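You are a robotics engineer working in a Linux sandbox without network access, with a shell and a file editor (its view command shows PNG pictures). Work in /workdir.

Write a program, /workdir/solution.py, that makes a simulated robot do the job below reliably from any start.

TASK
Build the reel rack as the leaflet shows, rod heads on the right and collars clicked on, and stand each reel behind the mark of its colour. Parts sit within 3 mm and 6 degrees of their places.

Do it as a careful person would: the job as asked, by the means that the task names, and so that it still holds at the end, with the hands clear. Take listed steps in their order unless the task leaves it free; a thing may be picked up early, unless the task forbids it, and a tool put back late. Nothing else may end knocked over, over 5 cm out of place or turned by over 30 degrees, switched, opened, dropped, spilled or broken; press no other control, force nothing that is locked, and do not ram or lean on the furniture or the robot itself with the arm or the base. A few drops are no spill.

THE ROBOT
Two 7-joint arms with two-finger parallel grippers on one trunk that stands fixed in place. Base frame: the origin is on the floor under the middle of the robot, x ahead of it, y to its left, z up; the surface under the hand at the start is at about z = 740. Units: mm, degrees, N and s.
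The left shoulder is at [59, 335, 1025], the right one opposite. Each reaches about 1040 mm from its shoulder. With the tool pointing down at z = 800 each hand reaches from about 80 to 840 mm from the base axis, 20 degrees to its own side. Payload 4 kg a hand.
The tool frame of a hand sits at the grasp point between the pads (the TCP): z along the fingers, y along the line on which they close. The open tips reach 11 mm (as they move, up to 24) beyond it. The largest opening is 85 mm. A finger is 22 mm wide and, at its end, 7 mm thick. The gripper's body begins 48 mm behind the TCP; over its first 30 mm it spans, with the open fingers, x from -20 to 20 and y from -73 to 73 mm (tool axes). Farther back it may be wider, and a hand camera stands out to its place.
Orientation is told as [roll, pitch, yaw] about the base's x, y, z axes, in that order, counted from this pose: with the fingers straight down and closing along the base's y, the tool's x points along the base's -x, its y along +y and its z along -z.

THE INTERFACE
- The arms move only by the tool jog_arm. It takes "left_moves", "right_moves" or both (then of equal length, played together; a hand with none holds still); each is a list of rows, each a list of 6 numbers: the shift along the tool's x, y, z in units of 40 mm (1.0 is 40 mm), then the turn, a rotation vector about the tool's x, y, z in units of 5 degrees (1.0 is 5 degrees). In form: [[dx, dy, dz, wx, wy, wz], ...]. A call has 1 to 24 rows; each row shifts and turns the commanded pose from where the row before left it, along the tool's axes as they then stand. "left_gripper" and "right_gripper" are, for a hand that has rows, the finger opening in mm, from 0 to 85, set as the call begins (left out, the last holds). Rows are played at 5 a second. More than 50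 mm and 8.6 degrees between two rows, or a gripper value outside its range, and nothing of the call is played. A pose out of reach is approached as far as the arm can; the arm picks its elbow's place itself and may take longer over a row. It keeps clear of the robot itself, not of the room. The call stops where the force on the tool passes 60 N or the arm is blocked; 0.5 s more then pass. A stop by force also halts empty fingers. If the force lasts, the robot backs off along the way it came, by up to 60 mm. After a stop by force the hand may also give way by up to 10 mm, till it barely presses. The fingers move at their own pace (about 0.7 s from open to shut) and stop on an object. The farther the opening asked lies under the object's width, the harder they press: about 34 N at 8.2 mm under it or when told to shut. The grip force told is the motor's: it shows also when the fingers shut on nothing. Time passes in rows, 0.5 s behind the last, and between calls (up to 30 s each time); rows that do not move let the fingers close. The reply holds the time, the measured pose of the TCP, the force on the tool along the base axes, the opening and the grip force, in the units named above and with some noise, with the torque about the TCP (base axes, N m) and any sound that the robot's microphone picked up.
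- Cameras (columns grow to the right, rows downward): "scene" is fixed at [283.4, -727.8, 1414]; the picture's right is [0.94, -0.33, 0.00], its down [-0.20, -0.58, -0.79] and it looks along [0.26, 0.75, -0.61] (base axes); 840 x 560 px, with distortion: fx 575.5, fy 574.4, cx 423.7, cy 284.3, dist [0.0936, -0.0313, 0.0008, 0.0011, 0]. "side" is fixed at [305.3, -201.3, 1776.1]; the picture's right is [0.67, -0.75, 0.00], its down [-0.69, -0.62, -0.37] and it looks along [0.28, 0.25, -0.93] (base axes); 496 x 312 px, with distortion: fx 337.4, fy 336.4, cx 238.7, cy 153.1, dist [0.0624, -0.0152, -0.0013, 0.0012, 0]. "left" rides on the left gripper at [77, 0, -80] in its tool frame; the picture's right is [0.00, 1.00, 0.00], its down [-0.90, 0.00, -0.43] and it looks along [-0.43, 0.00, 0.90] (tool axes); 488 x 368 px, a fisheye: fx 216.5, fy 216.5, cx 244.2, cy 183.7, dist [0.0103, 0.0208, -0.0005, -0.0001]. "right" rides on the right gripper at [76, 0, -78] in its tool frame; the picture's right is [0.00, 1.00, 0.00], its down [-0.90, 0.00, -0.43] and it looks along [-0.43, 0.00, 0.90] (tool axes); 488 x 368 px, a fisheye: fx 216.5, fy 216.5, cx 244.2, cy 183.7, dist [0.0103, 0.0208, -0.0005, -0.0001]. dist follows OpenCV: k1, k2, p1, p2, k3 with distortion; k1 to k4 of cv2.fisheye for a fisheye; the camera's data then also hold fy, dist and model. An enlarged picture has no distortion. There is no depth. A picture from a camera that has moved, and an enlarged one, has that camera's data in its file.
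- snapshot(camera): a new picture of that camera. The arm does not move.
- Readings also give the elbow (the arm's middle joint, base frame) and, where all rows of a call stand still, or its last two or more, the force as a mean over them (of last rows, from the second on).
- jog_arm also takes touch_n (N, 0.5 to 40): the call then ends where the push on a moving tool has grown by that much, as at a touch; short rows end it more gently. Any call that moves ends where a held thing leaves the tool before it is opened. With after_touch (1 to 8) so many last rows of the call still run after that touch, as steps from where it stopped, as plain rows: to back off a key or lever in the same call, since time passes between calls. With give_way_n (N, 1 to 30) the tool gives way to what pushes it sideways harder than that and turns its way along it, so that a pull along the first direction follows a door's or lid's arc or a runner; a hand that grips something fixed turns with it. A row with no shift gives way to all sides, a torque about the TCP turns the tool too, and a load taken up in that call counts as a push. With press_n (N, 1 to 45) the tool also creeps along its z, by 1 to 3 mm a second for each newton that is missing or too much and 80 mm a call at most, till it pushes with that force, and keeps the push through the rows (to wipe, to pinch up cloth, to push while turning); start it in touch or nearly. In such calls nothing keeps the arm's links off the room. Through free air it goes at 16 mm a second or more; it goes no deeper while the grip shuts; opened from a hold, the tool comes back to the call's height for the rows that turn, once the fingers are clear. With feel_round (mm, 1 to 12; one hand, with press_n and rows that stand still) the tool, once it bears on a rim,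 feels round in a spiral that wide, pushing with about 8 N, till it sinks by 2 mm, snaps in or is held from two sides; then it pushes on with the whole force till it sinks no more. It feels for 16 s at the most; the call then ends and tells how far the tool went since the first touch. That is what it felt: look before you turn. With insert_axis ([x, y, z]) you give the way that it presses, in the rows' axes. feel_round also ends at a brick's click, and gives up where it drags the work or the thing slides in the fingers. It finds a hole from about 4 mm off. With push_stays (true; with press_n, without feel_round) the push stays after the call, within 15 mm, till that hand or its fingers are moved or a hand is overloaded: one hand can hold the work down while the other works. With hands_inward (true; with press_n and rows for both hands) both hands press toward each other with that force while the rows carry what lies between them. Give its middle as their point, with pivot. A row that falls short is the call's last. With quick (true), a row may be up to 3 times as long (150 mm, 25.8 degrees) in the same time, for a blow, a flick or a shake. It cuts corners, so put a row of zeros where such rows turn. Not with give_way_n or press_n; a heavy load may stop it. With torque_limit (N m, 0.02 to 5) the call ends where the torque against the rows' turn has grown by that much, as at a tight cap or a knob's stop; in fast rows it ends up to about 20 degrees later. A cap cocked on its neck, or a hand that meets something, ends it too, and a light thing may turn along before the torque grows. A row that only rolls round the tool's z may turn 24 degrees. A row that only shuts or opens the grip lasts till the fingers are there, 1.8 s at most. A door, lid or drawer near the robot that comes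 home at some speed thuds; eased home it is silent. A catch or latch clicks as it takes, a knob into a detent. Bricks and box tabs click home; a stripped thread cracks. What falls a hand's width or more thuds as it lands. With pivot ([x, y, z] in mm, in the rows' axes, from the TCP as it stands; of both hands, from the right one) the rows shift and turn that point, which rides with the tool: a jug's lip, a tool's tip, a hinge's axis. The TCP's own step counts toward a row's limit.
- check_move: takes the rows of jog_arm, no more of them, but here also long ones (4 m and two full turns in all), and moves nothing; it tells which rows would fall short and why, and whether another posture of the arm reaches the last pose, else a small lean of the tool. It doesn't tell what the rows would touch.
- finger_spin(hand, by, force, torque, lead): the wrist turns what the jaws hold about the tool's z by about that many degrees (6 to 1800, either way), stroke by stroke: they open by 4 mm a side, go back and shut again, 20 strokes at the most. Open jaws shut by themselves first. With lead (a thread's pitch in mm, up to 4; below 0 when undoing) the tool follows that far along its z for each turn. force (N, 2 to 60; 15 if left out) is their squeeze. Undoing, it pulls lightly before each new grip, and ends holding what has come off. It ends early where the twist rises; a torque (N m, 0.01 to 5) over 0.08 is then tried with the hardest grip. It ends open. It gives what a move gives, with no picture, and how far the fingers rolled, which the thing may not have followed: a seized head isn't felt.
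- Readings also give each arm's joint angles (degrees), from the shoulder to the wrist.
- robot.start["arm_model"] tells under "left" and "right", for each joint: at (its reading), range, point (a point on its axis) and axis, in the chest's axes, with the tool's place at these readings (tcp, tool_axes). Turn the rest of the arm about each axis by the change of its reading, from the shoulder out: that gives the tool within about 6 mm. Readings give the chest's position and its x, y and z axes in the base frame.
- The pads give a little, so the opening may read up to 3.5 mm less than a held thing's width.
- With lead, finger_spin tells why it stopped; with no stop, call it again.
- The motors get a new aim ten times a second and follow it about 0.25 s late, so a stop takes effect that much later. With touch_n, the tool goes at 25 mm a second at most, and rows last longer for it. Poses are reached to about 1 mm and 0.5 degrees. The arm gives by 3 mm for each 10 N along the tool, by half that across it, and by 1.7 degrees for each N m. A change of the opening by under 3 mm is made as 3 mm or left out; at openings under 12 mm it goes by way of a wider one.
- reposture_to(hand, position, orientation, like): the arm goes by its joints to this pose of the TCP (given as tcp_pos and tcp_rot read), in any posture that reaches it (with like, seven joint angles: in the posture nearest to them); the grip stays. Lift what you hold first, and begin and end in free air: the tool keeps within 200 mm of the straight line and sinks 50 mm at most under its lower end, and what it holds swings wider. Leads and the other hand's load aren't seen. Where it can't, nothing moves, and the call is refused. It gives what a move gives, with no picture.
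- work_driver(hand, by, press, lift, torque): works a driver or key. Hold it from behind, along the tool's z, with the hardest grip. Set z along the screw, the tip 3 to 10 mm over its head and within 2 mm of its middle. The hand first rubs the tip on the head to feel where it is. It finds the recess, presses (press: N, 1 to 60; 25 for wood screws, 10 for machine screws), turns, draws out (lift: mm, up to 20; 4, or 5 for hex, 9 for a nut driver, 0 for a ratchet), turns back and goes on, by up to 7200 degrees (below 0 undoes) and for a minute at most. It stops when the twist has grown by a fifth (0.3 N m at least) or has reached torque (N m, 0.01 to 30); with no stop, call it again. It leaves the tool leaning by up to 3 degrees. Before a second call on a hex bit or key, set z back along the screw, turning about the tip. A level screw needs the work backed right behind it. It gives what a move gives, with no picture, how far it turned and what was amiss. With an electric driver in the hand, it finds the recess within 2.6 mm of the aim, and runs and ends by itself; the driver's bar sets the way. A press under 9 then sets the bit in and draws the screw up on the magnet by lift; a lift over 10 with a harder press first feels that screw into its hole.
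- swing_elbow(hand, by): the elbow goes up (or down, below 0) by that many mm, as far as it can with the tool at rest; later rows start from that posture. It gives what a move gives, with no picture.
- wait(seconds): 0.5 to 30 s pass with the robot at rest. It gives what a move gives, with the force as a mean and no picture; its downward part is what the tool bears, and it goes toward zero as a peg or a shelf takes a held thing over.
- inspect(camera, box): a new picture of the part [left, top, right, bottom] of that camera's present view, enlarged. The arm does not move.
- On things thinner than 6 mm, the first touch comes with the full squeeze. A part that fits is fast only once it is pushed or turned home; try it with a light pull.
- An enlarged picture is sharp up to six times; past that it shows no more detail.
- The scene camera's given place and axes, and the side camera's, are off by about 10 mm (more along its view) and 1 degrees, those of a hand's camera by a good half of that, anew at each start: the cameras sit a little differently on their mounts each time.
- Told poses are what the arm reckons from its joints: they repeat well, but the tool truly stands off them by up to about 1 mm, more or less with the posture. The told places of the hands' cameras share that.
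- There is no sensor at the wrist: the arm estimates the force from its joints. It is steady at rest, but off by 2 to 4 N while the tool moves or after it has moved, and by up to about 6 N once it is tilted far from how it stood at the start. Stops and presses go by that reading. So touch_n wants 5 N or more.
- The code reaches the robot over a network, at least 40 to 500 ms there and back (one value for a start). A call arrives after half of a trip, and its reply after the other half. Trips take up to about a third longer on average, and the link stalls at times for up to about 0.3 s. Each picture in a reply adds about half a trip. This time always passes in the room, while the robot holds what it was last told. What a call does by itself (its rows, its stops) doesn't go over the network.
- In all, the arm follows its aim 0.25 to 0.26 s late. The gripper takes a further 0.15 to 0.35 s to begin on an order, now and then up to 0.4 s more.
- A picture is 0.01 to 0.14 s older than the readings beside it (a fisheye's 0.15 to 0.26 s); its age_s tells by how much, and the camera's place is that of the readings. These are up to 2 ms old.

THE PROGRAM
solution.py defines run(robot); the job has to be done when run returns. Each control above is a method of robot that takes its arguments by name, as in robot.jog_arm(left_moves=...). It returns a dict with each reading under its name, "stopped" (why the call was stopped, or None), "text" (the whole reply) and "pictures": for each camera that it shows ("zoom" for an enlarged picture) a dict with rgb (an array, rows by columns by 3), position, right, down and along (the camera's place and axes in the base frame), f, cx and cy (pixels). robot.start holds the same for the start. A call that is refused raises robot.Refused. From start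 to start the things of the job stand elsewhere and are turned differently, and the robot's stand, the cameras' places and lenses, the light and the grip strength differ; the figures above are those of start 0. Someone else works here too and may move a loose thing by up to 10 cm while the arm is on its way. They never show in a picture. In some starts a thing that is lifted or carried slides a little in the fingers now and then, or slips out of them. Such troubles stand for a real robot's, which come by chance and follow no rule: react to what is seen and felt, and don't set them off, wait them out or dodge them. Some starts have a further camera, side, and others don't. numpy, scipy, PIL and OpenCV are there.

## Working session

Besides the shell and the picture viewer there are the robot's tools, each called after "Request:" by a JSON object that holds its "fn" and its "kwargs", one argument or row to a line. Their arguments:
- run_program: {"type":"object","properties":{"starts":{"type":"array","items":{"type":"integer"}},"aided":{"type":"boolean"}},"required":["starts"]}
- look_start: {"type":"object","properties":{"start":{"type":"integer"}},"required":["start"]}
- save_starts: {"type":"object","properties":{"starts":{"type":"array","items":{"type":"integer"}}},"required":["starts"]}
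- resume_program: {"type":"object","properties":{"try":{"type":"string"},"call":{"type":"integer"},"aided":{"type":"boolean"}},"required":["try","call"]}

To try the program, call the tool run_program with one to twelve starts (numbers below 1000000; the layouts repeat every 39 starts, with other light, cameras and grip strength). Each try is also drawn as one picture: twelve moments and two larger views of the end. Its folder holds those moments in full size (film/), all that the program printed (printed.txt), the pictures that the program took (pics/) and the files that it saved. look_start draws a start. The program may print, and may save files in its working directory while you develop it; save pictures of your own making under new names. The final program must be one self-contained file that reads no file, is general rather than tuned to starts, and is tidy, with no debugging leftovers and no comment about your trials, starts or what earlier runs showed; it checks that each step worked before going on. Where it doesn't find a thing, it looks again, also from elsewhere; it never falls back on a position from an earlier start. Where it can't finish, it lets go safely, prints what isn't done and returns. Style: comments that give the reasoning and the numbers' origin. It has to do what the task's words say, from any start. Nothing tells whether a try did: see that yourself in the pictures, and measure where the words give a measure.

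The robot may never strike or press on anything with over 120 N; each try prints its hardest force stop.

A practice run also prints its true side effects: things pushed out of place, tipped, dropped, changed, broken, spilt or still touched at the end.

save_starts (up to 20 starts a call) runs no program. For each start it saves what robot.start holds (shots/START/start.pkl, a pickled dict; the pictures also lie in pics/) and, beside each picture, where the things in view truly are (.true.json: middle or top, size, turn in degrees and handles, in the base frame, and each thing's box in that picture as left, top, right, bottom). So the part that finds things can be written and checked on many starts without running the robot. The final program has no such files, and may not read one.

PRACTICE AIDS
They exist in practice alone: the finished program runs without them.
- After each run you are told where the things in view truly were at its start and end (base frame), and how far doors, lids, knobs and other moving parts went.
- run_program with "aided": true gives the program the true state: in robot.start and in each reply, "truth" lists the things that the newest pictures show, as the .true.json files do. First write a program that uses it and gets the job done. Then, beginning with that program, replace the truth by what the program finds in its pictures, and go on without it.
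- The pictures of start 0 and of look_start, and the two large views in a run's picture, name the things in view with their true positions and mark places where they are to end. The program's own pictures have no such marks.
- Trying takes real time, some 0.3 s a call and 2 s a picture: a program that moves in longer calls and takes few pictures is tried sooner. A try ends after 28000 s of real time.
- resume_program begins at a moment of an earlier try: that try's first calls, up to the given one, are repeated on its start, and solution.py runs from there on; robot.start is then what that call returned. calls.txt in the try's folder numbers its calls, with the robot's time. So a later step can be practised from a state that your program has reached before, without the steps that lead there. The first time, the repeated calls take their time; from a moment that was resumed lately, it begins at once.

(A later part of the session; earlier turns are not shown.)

Request:
{"fn": "run_program", "kwargs": {
  "starts": [1,2,4,5,9,13,14,15,19,22,24,25],
  "aided": true
}}

```text
start 1: the program ran to its end; ended at 33 s after 20 calls; force stops 0; side effects: none; picture: runs/007_start1/film.png
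truly, at the start (base frame, mm): reel rack base middle [564.0, -96.0, 763.0], turned 167.0 degrees; black divider middle [496.0, 239.0, 771.0], turned -111.0 degrees; black divider middle [579.0, 183.0, 771.0], turned -90.0 degrees; black divider middle [543.0, 145.0, 771.0], turned -93.0 degrees; black divider middle [544.0, 110.0, 771.0], turned -91.0 degrees; black divider middle [511.0, 32.0, 771.0], turned -93.0 degrees; steel rod middle [627.0, -319.0, 758.0], turned -29.0 degrees; steel rod middle [672.0, -341.0, 758.0], turned -29.0 degrees; grey tape guide middle [728.0, -137.0, 750.0], turned 82.0 degrees; blue reel middle [753.0, 213.0, 793.0], turned 23.0 degrees; yellow reel middle [742.0, 164.0, 793.0], turned 23.0 degrees; red reel middle [730.0, 114.0, 793.0], turned 23.0 degrees; green reel middle [719.0, 65.0, 793.0], turned 23.0 degrees; orange collar middle [776.0, -16.0, 749.0], turned 58.0 degrees; orange collar middle [791.0, -72.0, 749.0], turned 88.0 degrees; blue servo middle [557.0, 337.0, 757.0], turned -93.0 degrees
truly, at the end (base frame, mm): reel rack base middle [564.0, -96.0, 763.0], turned 167.0 degrees; black divider middle [496.0, 239.0, 771.0], turned -111.0 degrees; black divider middle [579.0, 183.0, 771.0], turned -90.0 degrees; black divider middle [543.0, 145.0, 771.0], turned -93.0 degrees; black divider middle [544.0, 110.0, 771.0], turned -91.0 degrees; black divider middle [511.0, 32.0, 771.0], turned -93.0 degrees; steel rod middle [627.0, -319.0, 758.0], turned -29.0 degrees; steel rod middle [672.0, -341.0, 758.0], turned -29.0 degrees; grey tape guide middle [728.0, -137.0, 750.0], turned 82.0 degrees; blue reel middle [753.0, 213.0, 793.0], turned 23.0 degrees; yellow reel middle [742.0, 164.0, 793.0], turned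 23.0 degrees; red reel middle [730.0, 114.0, 793.0], turned 23.0 degrees; green reel middle [719.0, 65.0, 793.0], turned 23.0 degrees; orange collar middle [776.0, -16.0, 749.0], turned 58.0 degrees; orange collar middle [791.0, -72.0, 749.0], turned 88.0 degrees; rod rest middle [649.0, -330.0, 750.0], turned -117.0 degrees
cpu 0.691516103

start 2: the program ran to its end; ended at 38 s after 20 calls; force stops 0; side effects: none; picture: runs/007_start2/film.png
truly, at the start (base frame, mm): reel rack base middle [461.0, -56.0, 763.0], turned 77.0 degrees; black divider middle [496.0, 322.0, 771.0], turned -82.0 degrees; black divider middle [514.0, 282.0, 771.0], turned -87.0 degrees; black divider middle [525.0, 243.0, 771.0], turned -91.0 degrees; black divider middle [534.0, 213.0, 771.0], turned -91.0 degrees; black divider middle [426.0, 120.0, 771.0], turned -80.0 degrees; steel rod middle [609.0, -295.0, 758.0], turned -26.0 degrees; steel rod middle [655.0, -315.0, 758.0], turned -26.0 degrees; grey tape guide middle [655.0, -64.0, 750.0], turned 66.0 degrees; blue reel middle [664.0, 279.0, 793.0], turned 48.0 degrees; yellow reel middle [674.0, 229.0, 793.0], turned 48.0 degrees; red reel middle [684.0, 180.0, 793.0], turned 48.0 degrees; green reel middle [694.0, 130.0, 793.0], turned 48.0 degrees; orange collar middle [672.0, 44.0, 749.0], turned 62.0 degrees; orange collar middle [633.0, 61.0, 749.0], turned 82.0 degrees; blue servo middle [507.0, 437.0, 757.0], turned -93.0 degrees
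truly, at the end (base frame, mm): reel rack base middle [461.0, -56.0, 763.0], turned 77.0 degrees; black divider middle [496.0, 322.0, 771.0], turned -82.0 degrees; black divider middle [514.0, 282.0, 771.0], turned -87.0 degrees; black divider middle [525.0, 243.0, 771.0], turned -91.0 degrees; black divider middle [534.0, 213.0, 771.0], turned -91.0 degrees; black divider middle [426.0, 120.0, 771.0], turned -80.0 degrees; steel rod middle [609.0, -295.0, 758.0], turned -26.0 degrees; steel rod middle [655.0, -315.0, 758.0], turned -26.0 degrees; grey tape guide middle [655.0, -64.0, 750.0], turned 66.0 degrees; blue reel middle [664.0, 279.0, 793.0], turned 48.0 degrees; yellow reel middle [674.0, 229.0, 793.0], turned 48.0 degrees; red reel middle [684.0, 180.0, 793.0], turned 48.0 degrees; green reel middle [694.0, 130.0, 793.0], turned 48.0 degrees; orange collar middle [672.0, 44.0, 749.0], turned 62.0 degrees; orange collar middle [633.0, 61.0, 749.0], turned 82.0 degrees; rod rest middle [632.0, -306.0, 750.0], turned -114.0 degrees
cpu 0.691306617

start 4: the program ran to its end; ended at 43 s after 21 calls; force stops 0; side effects: none; picture: runs/007_start4/film.png
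truly, at the start (base frame, mm): reel rack base middle [512.0, 116.0, 763.0], turned -76.0 degrees; black divider middle [557.0, 432.0, 771.0], turned -90.0 degrees; black divider middle [490.0, 389.0, 771.0], turned -76.0 degrees; black divider middle [542.0, 334.0, 771.0], turned -86.0 degrees; black divider middle [451.0, 301.0, 771.0], turned -88.0 degrees; black divider middle [540.0, 270.0, 771.0], turned -88.0 degrees; steel rod middle [605.0, -137.0, 758.0], turned 33.0 degrees; steel rod middle [646.0, -108.0, 758.0], turned 33.0 degrees; grey tape guide middle [669.0, 102.0, 750.0], turned -101.0 degrees; blue reel middle [720.0, 426.0, 793.0], turned 30.0 degrees; yellow reel middle [714.0, 376.0, 793.0], turned 30.0 degrees; red reel middle [709.0, 325.0, 793.0], turned 30.0 degrees; green reel middle [703.0, 275.0, 793.0], turned 30.0 degrees; orange collar middle [730.0, 142.0, 749.0], turned 83.0 degrees; orange collar middle [752.0, -16.0, 749.0], turned 56.0 degrees; blue servo middle [507.0, 537.0, 757.0], turned -93.0 degrees
truly, at the end (base frame, mm): reel rack base middle [512.0, 116.0, 763.0], turned -76.0 degrees; black divider middle [557.0, 432.0, 771.0], turned -90.0 degrees; black divider middle [490.0, 389.0, 771.0], turned -76.0 degrees; black divider middle [542.0, 334.0, 771.0], turned -86.0 degrees; black divider middle [451.0, 301.0, 771.0], turned -88.0 degrees; black divider middle [540.0, 270.0, 771.0], turned -88.0 degrees; steel rod middle [605.0, -137.0, 758.0], turned 33.0 degrees; steel rod middle [646.0, -108.0, 758.0], turned 33.0 degrees; grey tape guide middle [669.0, 102.0, 750.0], turned -101.0 degrees; blue reel middle [720.0, 426.0, 793.0], turned 30.0 degrees; yellow reel middle [714.0, 376.0, 793.0], turned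 30.0 degrees; red reel middle [709.0, 325.0, 793.0], turned 30.0 degrees; green reel middle [703.0, 275.0, 793.0], turned 30.0 degrees; orange collar middle [730.0, 142.0, 749.0], turned 83.0 degrees; orange collar middle [752.0, -16.0, 749.0], turned 56.0 degrees; rod rest middle [626.0, -123.0, 750.0], turned -55.0 degrees
cpu 0.657392131

start 5: the program ran to its end; ended at 43 s after 21 calls; force stops 0; side effects: none; picture: runs/007_start5/film.png
truly, at the start (base frame, mm): reel rack base middle [475.0, -104.0, 763.0], turned -108.0 degrees; black divider middle [517.0, 282.0, 771.0], turned -80.0 degrees; black divider middle [576.0, 237.0, 771.0], turned -86.0 degrees; black divider middle [453.0, 64.0, 771.0], turned -62.0 degrees; black divider middle [476.0, 163.0, 771.0], turned -115.0 degrees; black divider middle [594.0, 41.0, 771.0], turned -80.0 degrees; steel rod middle [697.0, -305.0, 758.0], turned -4.0 degrees; steel rod middle [747.0, -307.0, 758.0], turned -4.0 degrees; grey tape guide middle [626.0, -127.0, 750.0], turned 85.0 degrees; blue reel middle [744.0, 287.0, 793.0], turned 25.0 degrees; yellow reel middle [734.0, 237.0, 793.0], turned 25.0 degrees; red reel middle [724.0, 187.0, 793.0], turned 25.0 degrees; green reel middle [715.0, 137.0, 793.0], turned 25.0 degrees; orange collar middle [781.0, 18.0, 749.0], turned 79.0 degrees; orange collar middle [728.0, 50.0, 749.0], turned 41.0 degrees; blue servo middle [561.0, 555.0, 757.0], turned -86.0 degrees
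truly, at the end (base frame, mm): reel rack base middle [475.0, -104.0, 763.0], turned -108.0 degrees; black divider middle [517.0, 282.0, 771.0], turned -80.0 degrees; black divider middle [576.0, 237.0, 771.0], turned -86.0 degrees; black divider middle [453.0, 64.0, 771.0], turned -62.0 degrees; black divider middle [476.0, 163.0, 771.0], turned -115.0 degrees; black divider middle [594.0, 41.0, 771.0], turned -80.0 degrees; steel rod middle [697.0, -305.0, 758.0], turned -4.0 degrees; steel rod middle [747.0, -307.0, 758.0], turned -4.0 degrees; grey tape guide middle [626.0, -127.0, 750.0], turned 85.0 degrees; blue reel middle [744.0, 287.0, 793.0], turned 25.0 degrees; yellow reel middle [734.0, 237.0, 793.0], turned 25.0 degrees; red reel middle [724.0, 187.0, 793.0], turned 25.0 degrees; green reel middle [715.0, 137.0, 793.0], turned 25.0 degrees; orange collar middle [781.0, 18.0, 749.0], turned 79.0 degrees; orange collar middle [728.0, 50.0, 749.0], turned 41.0 degrees; rod rest middle [722.0, -306.0, 750.0], turned -92.0 degrees
cpu 0.703484253

start 9: the program ran to its end; ended at 37 s after 20 calls; force stops 0; side effects: none; picture: runs/007_start9/film.png
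truly, at the start (base frame, mm): reel rack base middle [554.0, -100.0, 763.0], turned -164.0 degrees; black divider middle [504.0, 366.0, 771.0], turned -82.0 degrees; black divider middle [455.0, 271.0, 771.0], turned -59.0 degrees; black divider middle [578.0, 263.0, 771.0], turned -77.0 degrees; black divider middle [515.0, 186.0, 771.0], turned -86.0 degrees; black divider middle [526.0, 135.0, 771.0], turned -86.0 degrees; steel rod middle [724.0, -236.0, 758.0], turned 0.0 degrees; steel rod middle [774.0, -234.0, 758.0], turned 0.0 degrees; grey tape guide middle [499.0, 50.0, 750.0], turned 21.0 degrees; blue reel middle [710.0, 354.0, 793.0], turned 42.0 degrees; yellow reel middle [715.0, 303.0, 793.0], turned 42.0 degrees; red reel middle [721.0, 253.0, 793.0], turned 42.0 degrees; green reel middle [726.0, 202.0, 793.0], turned 42.0 degrees; orange collar middle [785.0, 51.0, 749.0], turned 103.0 degrees; orange collar middle [723.0, -74.0, 749.0], turned 98.0 degrees; blue servo middle [557.0, 437.0, 757.0], turned -93.0 degrees
truly, at the end (base frame, mm): reel rack base middle [554.0, -100.0, 763.0], turned -164.0 degrees; black divider middle [504.0, 366.0, 771.0], turned -82.0 degrees; black divider middle [455.0, 271.0, 771.0], turned -59.0 degrees; black divider middle [578.0, 263.0, 771.0], turned -77.0 degrees; black divider middle [515.0, 186.0, 771.0], turned -86.0 degrees; black divider middle [526.0, 135.0, 771.0], turned -86.0 degrees; steel rod middle [724.0, -236.0, 758.0], turned 0.0 degrees; steel rod middle [774.0, -234.0, 758.0], turned 0.0 degrees; grey tape guide middle [499.0, 50.0, 750.0], turned 21.0 degrees; blue reel middle [710.0, 354.0, 793.0], turned 42.0 degrees; yellow reel middle [715.0, 303.0, 793.0], turned 42.0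 degrees; red reel middle [721.0, 253.0, 793.0], turned 42.0 degrees; green reel middle [726.0, 202.0, 793.0], turned 42.0 degrees; orange collar middle [785.0, 51.0, 749.0], turned 103.0 degrees; orange collar middle [723.0, -74.0, 749.0], turned 98.0 degrees; rod rest middle [749.0, -236.0, 750.0], turned -88.0 degrees
cpu 0.694133941

start 13: the program ran to its end; ended at 40 s after 20 calls; force stops 0; side effects: none; picture: runs/007_start13/film.png
truly, at the start (base frame, mm): reel rack base middle [497.0, -70.0, 763.0], turned -95.0 degrees; black divider middle [440.0, 293.0, 771.0], turned -58.0 degrees; black divider middle [557.0, 280.0, 771.0], turned -98.0 degrees; black divider middle [473.0, 69.0, 771.0], turned -87.0 degrees; black divider middle [456.0, 140.0, 771.0], turned -94.0 degrees; black divider middle [509.0, 99.0, 771.0], turned -90.0 degrees; steel rod middle [652.0, -329.0, 758.0], turned 27.0 degrees; steel rod middle [695.0, -304.0, 758.0], turned 27.0 degrees; grey tape guide middle [637.0, -55.0, 750.0], turned -115.0 degrees; blue reel middle [707.0, 237.0, 793.0], turned 28.0 degrees; yellow reel middle [700.0, 187.0, 793.0], turned 28.0 degrees; red reel middle [693.0, 137.0, 793.0], turned 28.0 degrees; green reel middle [686.0, 87.0, 793.0], turned 28.0 degrees; orange collar middle [766.0, -4.0, 749.0], turned 92.0 degrees; orange collar middle [776.0, -104.0, 749.0], turned 93.0 degrees; reel tote middle [696.0, 162.0, 754.0], turned 82.0 degrees
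truly, at the end (base frame, mm): reel rack base middle [497.0, -70.0, 763.0], turned -95.0 degrees; black divider middle [440.0, 293.0, 771.0], turned -58.0 degrees; black divider middle [557.0, 280.0, 771.0], turned -98.0 degrees; black divider middle [473.0, 69.0, 771.0], turned -87.0 degrees; black divider middle [456.0, 140.0, 771.0], turned -94.0 degrees; black divider middle [509.0, 99.0, 771.0], turned -90.0 degrees; steel rod middle [652.0, -329.0, 758.0], turned 27.0 degrees; steel rod middle [695.0, -304.0, 758.0], turned 27.0 degrees; grey tape guide middle [637.0, -55.0, 750.0], turned -115.0 degrees; blue reel middle [707.0, 237.0, 793.0], turned 28.0 degrees; yellow reel middle [700.0, 187.0, 793.0], turned 28.0 degrees; red reel middle [693.0, 137.0, 793.0], turned 28.0 degrees; green reel middle [686.0, 87.0, 793.0], turned 28.0 degrees; orange collar middle [766.0, -4.0, 749.0], turned 92.0 degrees; orange collar middle [776.0, -104.0, 749.0], turned 93.0 degrees; rod rest middle [674.0, -317.0, 750.0], turned -61.0 degrees
cpu 0.673340011

start 14: the program ran to its end; ended at 37 s after 20 calls; force stops 0; side effects: none; picture: runs/007_start14/film.png
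truly, at the start (base frame, mm): reel rack base middle [478.0, 13.0, 763.0], turned -149.0 degrees; black divider middle [584.0, 333.0, 771.0], turned -97.0 degrees; black divider middle [455.0, 280.0, 771.0], turned -94.0 degrees; black divider middle [524.0, 233.0, 771.0], turned -90.0 degrees; black divider middle [571.0, 193.0, 771.0], turned -93.0 degrees; black divider middle [568.0, 153.0, 771.0], turned -87.0 degrees; steel rod middle [607.0, -298.0, 758.0], turned 7.0 degrees; steel rod middle [656.0, -290.0, 758.0], turned 7.0 degrees; grey tape guide middle [674.0, 12.0, 750.0], turned -132.0 degrees; blue reel middle [732.0, 325.0, 793.0], turned 32.0 degrees; yellow reel middle [729.0, 274.0, 793.0], turned 32.0 degrees; red reel middle [725.0, 224.0, 793.0], turned 32.0 degrees; green reel middle [722.0, 173.0, 793.0], turned 32.0 degrees; orange collar middle [694.0, -81.0, 749.0], turned 85.0 degrees; orange collar middle [805.0, -44.0, 749.0], turned 63.0 degrees; blue servo middle [557.0, 437.0, 757.0], turned -93.0 degrees
truly, at the end (base frame, mm): reel rack base middle [478.0, 13.0, 763.0], turned -149.0 degrees; black divider middle [584.0, 333.0, 771.0], turned -97.0 degrees; black divider middle [455.0, 280.0, 771.0], turned -94.0 degrees; black divider middle [524.0, 233.0, 771.0], turned -90.0 degrees; black divider middle [571.0, 193.0, 771.0], turned -93.0 degrees; black divider middle [568.0, 153.0, 771.0], turned -87.0 degrees; steel rod middle [607.0, -298.0, 758.0], turned 7.0 degrees; steel rod middle [656.0, -290.0, 758.0], turned 7.0 degrees; grey tape guide middle [674.0, 12.0, 750.0], turned -132.0 degrees; blue reel middle [732.0, 325.0, 793.0], turned 32.0 degrees; yellow reel middle [729.0, 274.0, 793.0], turned 32.0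 degrees; red reel middle [725.0, 224.0, 793.0], turned 32.0 degrees; green reel middle [722.0, 173.0, 793.0], turned 32.0 degrees; orange collar middle [694.0, -81.0, 749.0], turned 85.0 degrees; orange collar middle [805.0, -44.0, 749.0], turned 63.0 degrees; rod rest middle [632.0, -295.0, 750.0], turned -81.0 degrees
cpu 0.678194598

start 15: the program ran to its end; ended at 36 s after 21 calls; force stops 0; side effects: none; picture: runs/007_start15/film.png
truly, at the start (base frame, mm): reel rack base middle [625.0, 103.0, 763.0], turned -10.0 degrees; black divider middle [555.0, 470.0, 771.0], turned -81.0 degrees; black divider middle [449.0, 361.0, 771.0], turned -67.0 degrees; black divider middle [582.0, 387.0, 771.0], turned -101.0 degrees; black divider middle [442.0, 265.0, 771.0], turned -64.0 degrees; black divider middle [440.0, 117.0, 771.0], turned -60.0 degrees; steel rod middle [728.0, -139.0, 758.0], turned -7.0 degrees; steel rod middle [777.0, -143.0, 758.0], turned -7.0 degrees; grey tape guide middle [528.0, -184.0, 750.0], turned -13.0 degrees; blue reel middle [773.0, 427.0, 793.0], turned 18.0 degrees; yellow reel middle [758.0, 379.0, 793.0], turned 18.0 degrees; red reel middle [742.0, 331.0, 793.0], turned 18.0 degrees; green reel middle [726.0, 282.0, 793.0], turned 18.0 degrees; orange collar middle [800.0, 158.0, 749.0], turned 49.0 degrees; orange collar middle [760.0, 101.0, 749.0], turned 102.0 degrees; blue servo middle [557.0, 537.0, 757.0], turned -93.0 degrees
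truly, at the end (base frame, mm): reel rack base middle [625.0, 103.0, 763.0], turned -10.0 degrees; black divider middle [555.0, 470.0, 771.0], turned -81.0 degrees; black divider middle [449.0, 361.0, 771.0], turned -67.0 degrees; black divider middle [582.0, 387.0, 771.0], turned -101.0 degrees; black divider middle [442.0, 265.0, 771.0], turned -64.0 degrees; black divider middle [440.0, 117.0, 771.0], turned -60.0 degrees; steel rod middle [728.0, -139.0, 758.0], turned -7.0 degrees; steel rod middle [777.0, -143.0, 758.0], turned -7.0 degrees; grey tape guide middle [528.0, -184.0, 750.0], turned -13.0 degrees; blue reel middle [773.0, 427.0, 793.0], turned 18.0 degrees; yellow reel middle [758.0, 379.0, 793.0], turned 18.0 degrees; red reel middle [742.0, 331.0, 793.0], turned 18.0 degrees; green reel middle [726.0, 282.0, 793.0], turned 18.0 degrees; orange collar middle [800.0, 158.0, 749.0], turned 49.0 degrees; orange collar middle [760.0, 101.0, 749.0], turned 102.0 degrees; rod rest middle [752.0, -141.0, 750.0], turned -94.0 degrees
cpu 0.640814682

start 19: the program ran to its end; ended at 34 s after 20 calls; force stops 0; side effects: none; picture: runs/007_start19/film.png
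truly, at the start (base frame, mm): reel rack base middle [556.0, -58.0, 763.0], turned 179.0 degrees; black divider middle [604.0, 229.0, 771.0], turned -89.0 degrees; black divider middle [543.0, 184.0, 771.0], turned -102.0 degrees; black divider middle [569.0, 132.0, 771.0], turned -93.0 degrees; black divider middle [534.0, 90.0, 771.0], turned -83.0 degrees; black divider middle [595.0, 49.0, 771.0], turned -92.0 degrees; steel rod middle [727.0, -336.0, 758.0], turned -1.0 degrees; steel rod middle [777.0, -336.0, 758.0], turned -1.0 degrees; grey tape guide middle [557.0, -211.0, 750.0], turned 26.0 degrees; blue reel middle [750.0, 237.0, 793.0], turned 36.0 degrees; yellow reel middle [750.0, 186.0, 793.0], turned 36.0 degrees; red reel middle [749.0, 136.0, 793.0], turned 36.0 degrees; green reel middle [749.0, 85.0, 793.0], turned 36.0 degrees; orange collar middle [748.0, -165.0, 749.0], turned 76.0 degrees; orange collar middle [748.0, -127.0, 749.0], turned 61.0 degrees; blue servo middle [557.0, 337.0, 757.0], turned -93.0 degrees
truly, at the end (base frame, mm): reel rack base middle [556.0, -58.0, 763.0], turned 179.0 degrees; black divider middle [604.0, 229.0, 771.0], turned -89.0 degrees; black divider middle [543.0, 184.0, 771.0], turned -102.0 degrees; black divider middle [569.0, 132.0, 771.0], turned -93.0 degrees; black divider middle [534.0, 90.0, 771.0], turned -83.0 degrees; black divider middle [595.0, 49.0, 771.0], turned -92.0 degrees; steel rod middle [727.0, -336.0, 758.0], turned -1.0 degrees; steel rod middle [777.0, -336.0, 758.0], turned -1.0 degrees; grey tape guide middle [557.0, -211.0, 750.0], turned 26.0 degrees; blue reel middle [750.0, 237.0, 793.0], turned 36.0 degrees; yellow reel middle [750.0, 186.0, 793.0], turned 36.0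 degrees; red reel middle [749.0, 136.0, 793.0], turned 36.0 degrees; green reel middle [749.0, 85.0, 793.0], turned 36.0 degrees; orange collar middle [748.0, -165.0, 749.0], turned 76.0 degrees; orange collar middle [748.0, -127.0, 749.0], turned 61.0 degrees; rod rest middle [752.0, -336.0, 750.0], turned -89.0 degrees
cpu 0.665605381

start 22: the program ran to its end; ended at 32 s after 20 calls; force stops 0; side effects: none; picture: runs/007_start22/film.png
truly, at the start (base frame, mm): reel rack base middle [532.0, 10.0, 763.0], turned 166.0 degrees; black divider middle [571.0, 370.0, 771.0], turned -72.0 degrees; black divider middle [529.0, 291.0, 771.0], turned -76.0 degrees; black divider middle [484.0, 241.0, 771.0], turned -98.0 degrees; black divider middle [511.0, 200.0, 771.0], turned -95.0 degrees; black divider middle [571.0, 139.0, 771.0], turned -102.0 degrees; steel rod middle [580.0, -282.0, 758.0], turned 24.0 degrees; steel rod middle [625.0, -260.0, 758.0], turned 24.0 degrees; grey tape guide middle [740.0, -228.0, 750.0], turned 83.0 degrees; blue reel middle [701.0, 337.0, 793.0], turned 35.0 degrees; yellow reel middle [700.0, 286.0, 793.0], turned 35.0 degrees; red reel middle [698.0, 235.0, 793.0], turned 35.0 degrees; green reel middle [697.0, 185.0, 793.0], turned 35.0 degrees; orange collar middle [675.0, 98.0, 749.0], turned 104.0 degrees; orange collar middle [737.0, 80.0, 749.0], turned 45.0 degrees; blue servo middle [507.0, 437.0, 757.0], turned -93.0 degrees
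truly, at the end (base frame, mm): reel rack base middle [532.0, 10.0, 763.0], turned 166.0 degrees; black divider middle [571.0, 370.0, 771.0], turned -72.0 degrees; black divider middle [529.0, 291.0, 771.0], turned -76.0 degrees; black divider middle [484.0, 241.0, 771.0], turned -98.0 degrees; black divider middle [511.0, 200.0, 771.0], turned -95.0 degrees; black divider middle [571.0, 139.0, 771.0], turned -102.0 degrees; steel rod middle [580.0, -282.0, 758.0], turned 24.0 degrees; steel rod middle [625.0, -260.0, 758.0], turned 24.0 degrees; grey tape guide middle [740.0, -228.0, 750.0], turned 83.0 degrees; blue reel middle [701.0, 337.0, 793.0], turned 35.0 degrees; yellow reel middle [700.0, 286.0, 793.0], turned 35.0 degrees; red reel middle [698.0, 235.0, 793.0], turned 35.0 degrees; green reel middle [697.0, 185.0, 793.0], turned 35.0 degrees; orange collar middle [675.0, 98.0, 749.0], turned 104.0 degrees; orange collar middle [737.0, 80.0, 749.0], turned 45.0 degrees; rod rest middle [603.0, -272.0, 750.0], turned -64.0 degrees
cpu 0.626250493

start 24: the program ran to its end; ended at 42 s after 20 calls; force stops 0; side effects: none; picture: runs/007_start24/film.png
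truly, at the start (base frame, mm): reel rack base middle [555.0, -255.0, 763.0], turned 3.0 degrees; black divider middle [596.0, 326.0, 771.0], turned -107.0 degrees; black divider middle [497.0, 271.0, 771.0], turned -100.0 degrees; black divider middle [451.0, 119.0, 771.0], turned -97.0 degrees; black divider middle [564.0, 186.0, 771.0], turned -80.0 degrees; black divider middle [581.0, 59.0, 771.0], turned -58.0 degrees; steel rod middle [735.0, -274.0, 758.0], turned 1.0 degrees; steel rod middle [785.0, -271.0, 758.0], turned 1.0 degrees; grey tape guide middle [568.0, -75.0, 750.0], turned -1.0 degrees; blue reel middle [733.0, 254.0, 793.0], turned 41.0 degrees; yellow reel middle [738.0, 204.0, 793.0], turned 41.0 degrees; red reel middle [742.0, 153.0, 793.0], turned 41.0 degrees; green reel middle [746.0, 103.0, 793.0], turned 41.0 degrees; orange collar middle [740.0, -94.0, 749.0], turned 50.0 degrees; orange collar middle [785.0, -91.0, 749.0], turned 61.0 degrees; rod rest middle [760.0, -273.0, 750.0], turned -87.0 degrees
truly, at the end (base frame, mm): reel rack base middle [555.0, -255.0, 763.0], turned 3.0 degrees; black divider middle [596.0, 326.0, 771.0], turned -107.0 degrees; black divider middle [497.0, 271.0, 771.0], turned -100.0 degrees; black divider middle [451.0, 119.0, 771.0], turned -97.0 degrees; black divider middle [564.0, 186.0, 771.0], turned -80.0 degrees; black divider middle [581.0, 59.0, 771.0], turned -58.0 degrees; steel rod middle [735.0, -274.0, 758.0], turned 1.0 degrees; steel rod middle [785.0, -271.0, 758.0], turned 1.0 degrees; grey tape guide middle [568.0, -75.0, 750.0], turned -1.0 degrees; blue reel middle [733.0, 254.0, 793.0], turned 41.0 degrees; yellow reel middle [738.0, 204.0, 793.0], turned 41.0 degrees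; red reel middle [742.0, 153.0, 793.0], turned 41.0 degrees; green reel middle [746.0, 103.0, 793.0], turned 41.0 degrees; orange collar middle [740.0, -94.0, 749.0], turned 50.0 degrees; orange collar middle [785.0, -91.0, 749.0], turned 61.0 degrees; rod rest middle [760.0, -273.0, 750.0], turned -87.0 degrees
cpu 0.6715851

start 25: the program ran to its end; ended at 38 s after 20 calls; force stops 0; side effects: none; picture: runs/007_start25/film.png
truly, at the start (base frame, mm): reel rack base middle [488.0, -31.0, 763.0], turned 169.0 degrees; black divider middle [532.0, 408.0, 771.0], turned -109.0 degrees; black divider middle [578.0, 335.0, 771.0], turned -77.0 degrees; black divider middle [473.0, 164.0, 771.0], turned -82.0 degrees; black divider middle [662.0, 138.0, 771.0], turned -89.0 degrees; black divider middle [526.0, 244.0, 771.0], turned -67.0 degrees; steel rod middle [723.0, -214.0, 758.0], turned -15.0 degrees; steel rod middle [772.0, -225.0, 758.0], turned -15.0 degrees; grey tape guide middle [714.0, -35.0, 750.0], turned -23.0 degrees; blue reel middle [764.0, 396.0, 793.0], turned 27.0 degrees; yellow reel middle [756.0, 346.0, 793.0], turned 27.0 degrees; red reel middle [748.0, 296.0, 793.0], turned 27.0 degrees; green reel middle [740.0, 246.0, 793.0], turned 27.0 degrees; orange collar middle [716.0, 82.0, 749.0], turned 98.0 degrees; orange collar middle [750.0, 39.0, 749.0], turned 86.0 degrees; blue servo middle [557.0, 487.0, 757.0], turned -93.0 degrees
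truly, at the end (base frame, mm): reel rack base middle [488.0, -31.0, 763.0], turned 169.0 degrees; black divider middle [532.0, 408.0, 771.0], turned -109.0 degrees; black divider middle [578.0, 335.0, 771.0], turned -77.0 degrees; black divider middle [473.0, 164.0, 771.0], turned -82.0 degrees; black divider middle [662.0, 138.0, 771.0], turned -89.0 degrees; black divider middle [526.0, 244.0, 771.0], turned -67.0 degrees; steel rod middle [723.0, -214.0, 758.0], turned -15.0 degrees; steel rod middle [772.0, -225.0, 758.0], turned -15.0 degrees; grey tape guide middle [714.0, -35.0, 750.0], turned -23.0 degrees; blue reel middle [764.0, 396.0, 793.0], turned 27.0 degrees; yellow reel middle [756.0, 346.0, 793.0], turned 27.0 degrees; red reel middle [748.0, 296.0, 793.0], turned 27.0 degrees; green reel middle [740.0, 246.0, 793.0], turned 27.0 degrees; orange collar middle [716.0, 82.0, 749.0], turned 98.0 degrees; orange collar middle [750.0, 39.0, 749.0], turned 86.0 degrees; rod rest middle [747.0, -220.0, 750.0], turned -102.0 degrees
cpu 0.661762359
```

```bash
cd /workdir && ls && wc -l src/* dev/* && cat dev/build.sh && cat src/10_geometry.py src/20_shape.py
```

```text
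__pycache__
dev
pics
runs
shots
solution.py
src
start0
tmp
   77 src/10_geometry.py
   71 src/20_shape.py
  112 src/30_parts.py
  165 src/40_fit.py
  201 src/60_hand.py
    4 dev/build.sh
   17 dev/exp_survey.py
   49 dev/fit_base.py
   29 dev/fit_base2.py
   65 dev/fit_parts.py
   29 dev/hooks.py
   60 dev/lib0.py
   13 dev/list.py
   18 dev/mont.py
   25 dev/rect.py
   59 dev/tk.py
  994 total
#!/bin/bash
# build.sh [extra dev files...]: no argument gives the final file
cd /workdir; if [ $# -eq 0 ]; then cat src/*.py > solution.py; else cat src/*.py dev/hooks.py "$@" > solution.py; fi
python3 -m py_compile solution.py && wc -l solution.py
import itertools

import cv2
import numpy as np
from scipy import ndimage
from scipy.spatial import ConvexHull
from scipy.spatial.transform import Rotation

# ----------------------------------------------------------------------------
# Poses: 4 x 4 matrices, in mm and degrees
# ----------------------------------------------------------------------------

X, Y, Z = np.eye(3)
POINT_DOWN = np.diag([-1.0, 1.0, -1.0])  # the tool's axes at roll = pitch = yaw = 0


def unit(v):
    v = np.asarray(v, float)
    return v / np.maximum(np.linalg.norm(v, axis=-1, keepdims=True), 1e-9)


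def wrap(angle, period=360.0):
    return (angle + period / 2) % period - period / 2


def turn(axis, angle):
    return Rotation.from_rotvec(unit(axis) * angle, degrees=True).as_matrix()


def pose(at=(0, 0, 0), axes=np.eye(3)):
    T = np.eye(4)
    T[:3, :3], T[:3, 3] = axes, at
    return T


def inv(T):
    return pose(-T[:3, :3].T @ T[:3, 3], T[:3, :3].T)


def apply(T, points):
    return np.asarray(points, float) @ T[:3, :3].T + T[:3, 3]


def shifted(T, by):
    """T moved along the base's axes."""
    return pose(T[:3, 3] + by, T[:3, :3])


def twist(T):
    """Shift and rotation vector of T."""
    return np.r_[T[:3, 3], Rotation.from_matrix(T[:3, :3]).as_rotvec(degrees=True)]


def from_twist(t):
    return pose(t[:3], Rotation.from_rotvec(t[3:], degrees=True).as_matrix())


def apart(A, B):
    """Distance and angle between two poses."""
    t = twist(inv(A) @ B)
    return np.linalg.norm(t[:3]), np.linalg.norm(t[3:])


def heading(v):
    return np.degrees(np.arctan2(v[1], v[0]))


def level(at, yaw):
    return pose(at, turn(Z, yaw))


def tool_down(at, yaw):
    return pose(at, turn(Z, yaw) @ POINT_DOWN)


def grid(*axes):
    return np.stack(np.meshgrid(*axes, indexing="ij"), -1)


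# ----------------------------------------------------------------------------
# Shapes: sampled edges to match with pictures, and convex solids that hide them
# ----------------------------------------------------------------------------

class Shape:
    """Each edge sample has a place, a direction, the way out of the region that it bounds,
    the normals of the two faces that meet there, and the 'tone' which is higher inside."""

    def __init__(self, spacing=3.0):
        self.spacing = spacing
        self.samples = np.zeros((0, 16))
        self.tones = np.zeros(0, "U8")
        self.solids = []

    def edge(self, a, b, out, n1, n2, tone, outline_only=False):
        a, b = np.asarray(a, float), np.asarray(b, float)
        n = max(1, int(round(np.linalg.norm(b - a) / self.spacing)))
        at = a + np.outer((np.arange(n) + 0.5) / n, b - a)
        rest = np.r_[unit(b - a), unit(out), unit(n1), unit(n2), outline_only]
        self.samples = np.vstack([self.samples, np.c_[at, np.tile(rest, (n, 1))]])
        self.tones = np.r_[self.tones, [tone] * n]

    def patch(self, corners, normal, tone):
        """The rim of a convex patch in a face: a mark, a hole, a slot or the face itself."""
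        corners = np.asarray(corners, float)
        for a, b in zip(corners, np.roll(corners, -1, 0)):
            out = np.cross(b - a, normal)
            self.edge(a, b, out * np.sign(out @ (a - corners.mean(0))), normal, normal, tone)

    def solid(self, corners, tone=None):
        """The convex hull of the corners; with a tone, its outline is matched as well."""
        corners = np.asarray(corners, float).reshape(-1, 3)
        hull = ConvexHull(corners)
        self.solids.append((np.unique(hull.equations.round(5), axis=0), corners))
        for i, (triangle, others) in enumerate(zip(hull.simplices, hull.neighbors)):
            for k, j in enumerate(others):
                n1, n2 = hull.equations[i, :3], hull.equations[j, :3]
                if tone and i < j and n1 @ n2 < 0.9999:
                    a, b = corners[np.delete(triangle, k)]
                    self.edge(a, b, n1 + n2, n1, n2, tone, outline_only=True)

    def corners(self):
        return np.vstack([corners for _, corners in self.solids])

    def hides(self, points, eye, margin):
        """Which points lie behind a solid, grown by the margin, as seen from the eye."""
        hidden = np.zeros(len(points), bool)
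        for planes, _ in self.solids:
            start = points @ planes[:, :3].T + planes[:, 3] - margin
            rate = (eye - points) @ planes[:, :3].T
            cross = -start / np.where(np.abs(rate) < 1e-9, 1e-9, rate)
            enter = np.where(rate < 0, cross, 0).max(1)
            leave = np.where(rate >= 0, cross, 1).min(1)
            hidden |= np.maximum(enter, 0) < np.minimum(leave, 1)
        return hidden


def box(xs, ys, zs):
    return grid(xs, ys, zs).reshape(-1, 3)


def rectangle(x, y, z, half_x, half_y):
    return [(x + i * half_x, y + j * half_y, z) for i, j in ((-1, -1), (1, -1), (1, 1), (-1, 1))]


def ring(x, radius, y=0.0, z=0.0, n=24):
    """A regular polygon round an axis that runs along x."""
    a = np.arange(n) * 2 * np.pi / n
    return np.c_[np.full(n, float(x)), y + radius * np.cos(a), z + radius * np.sin(a)]
```

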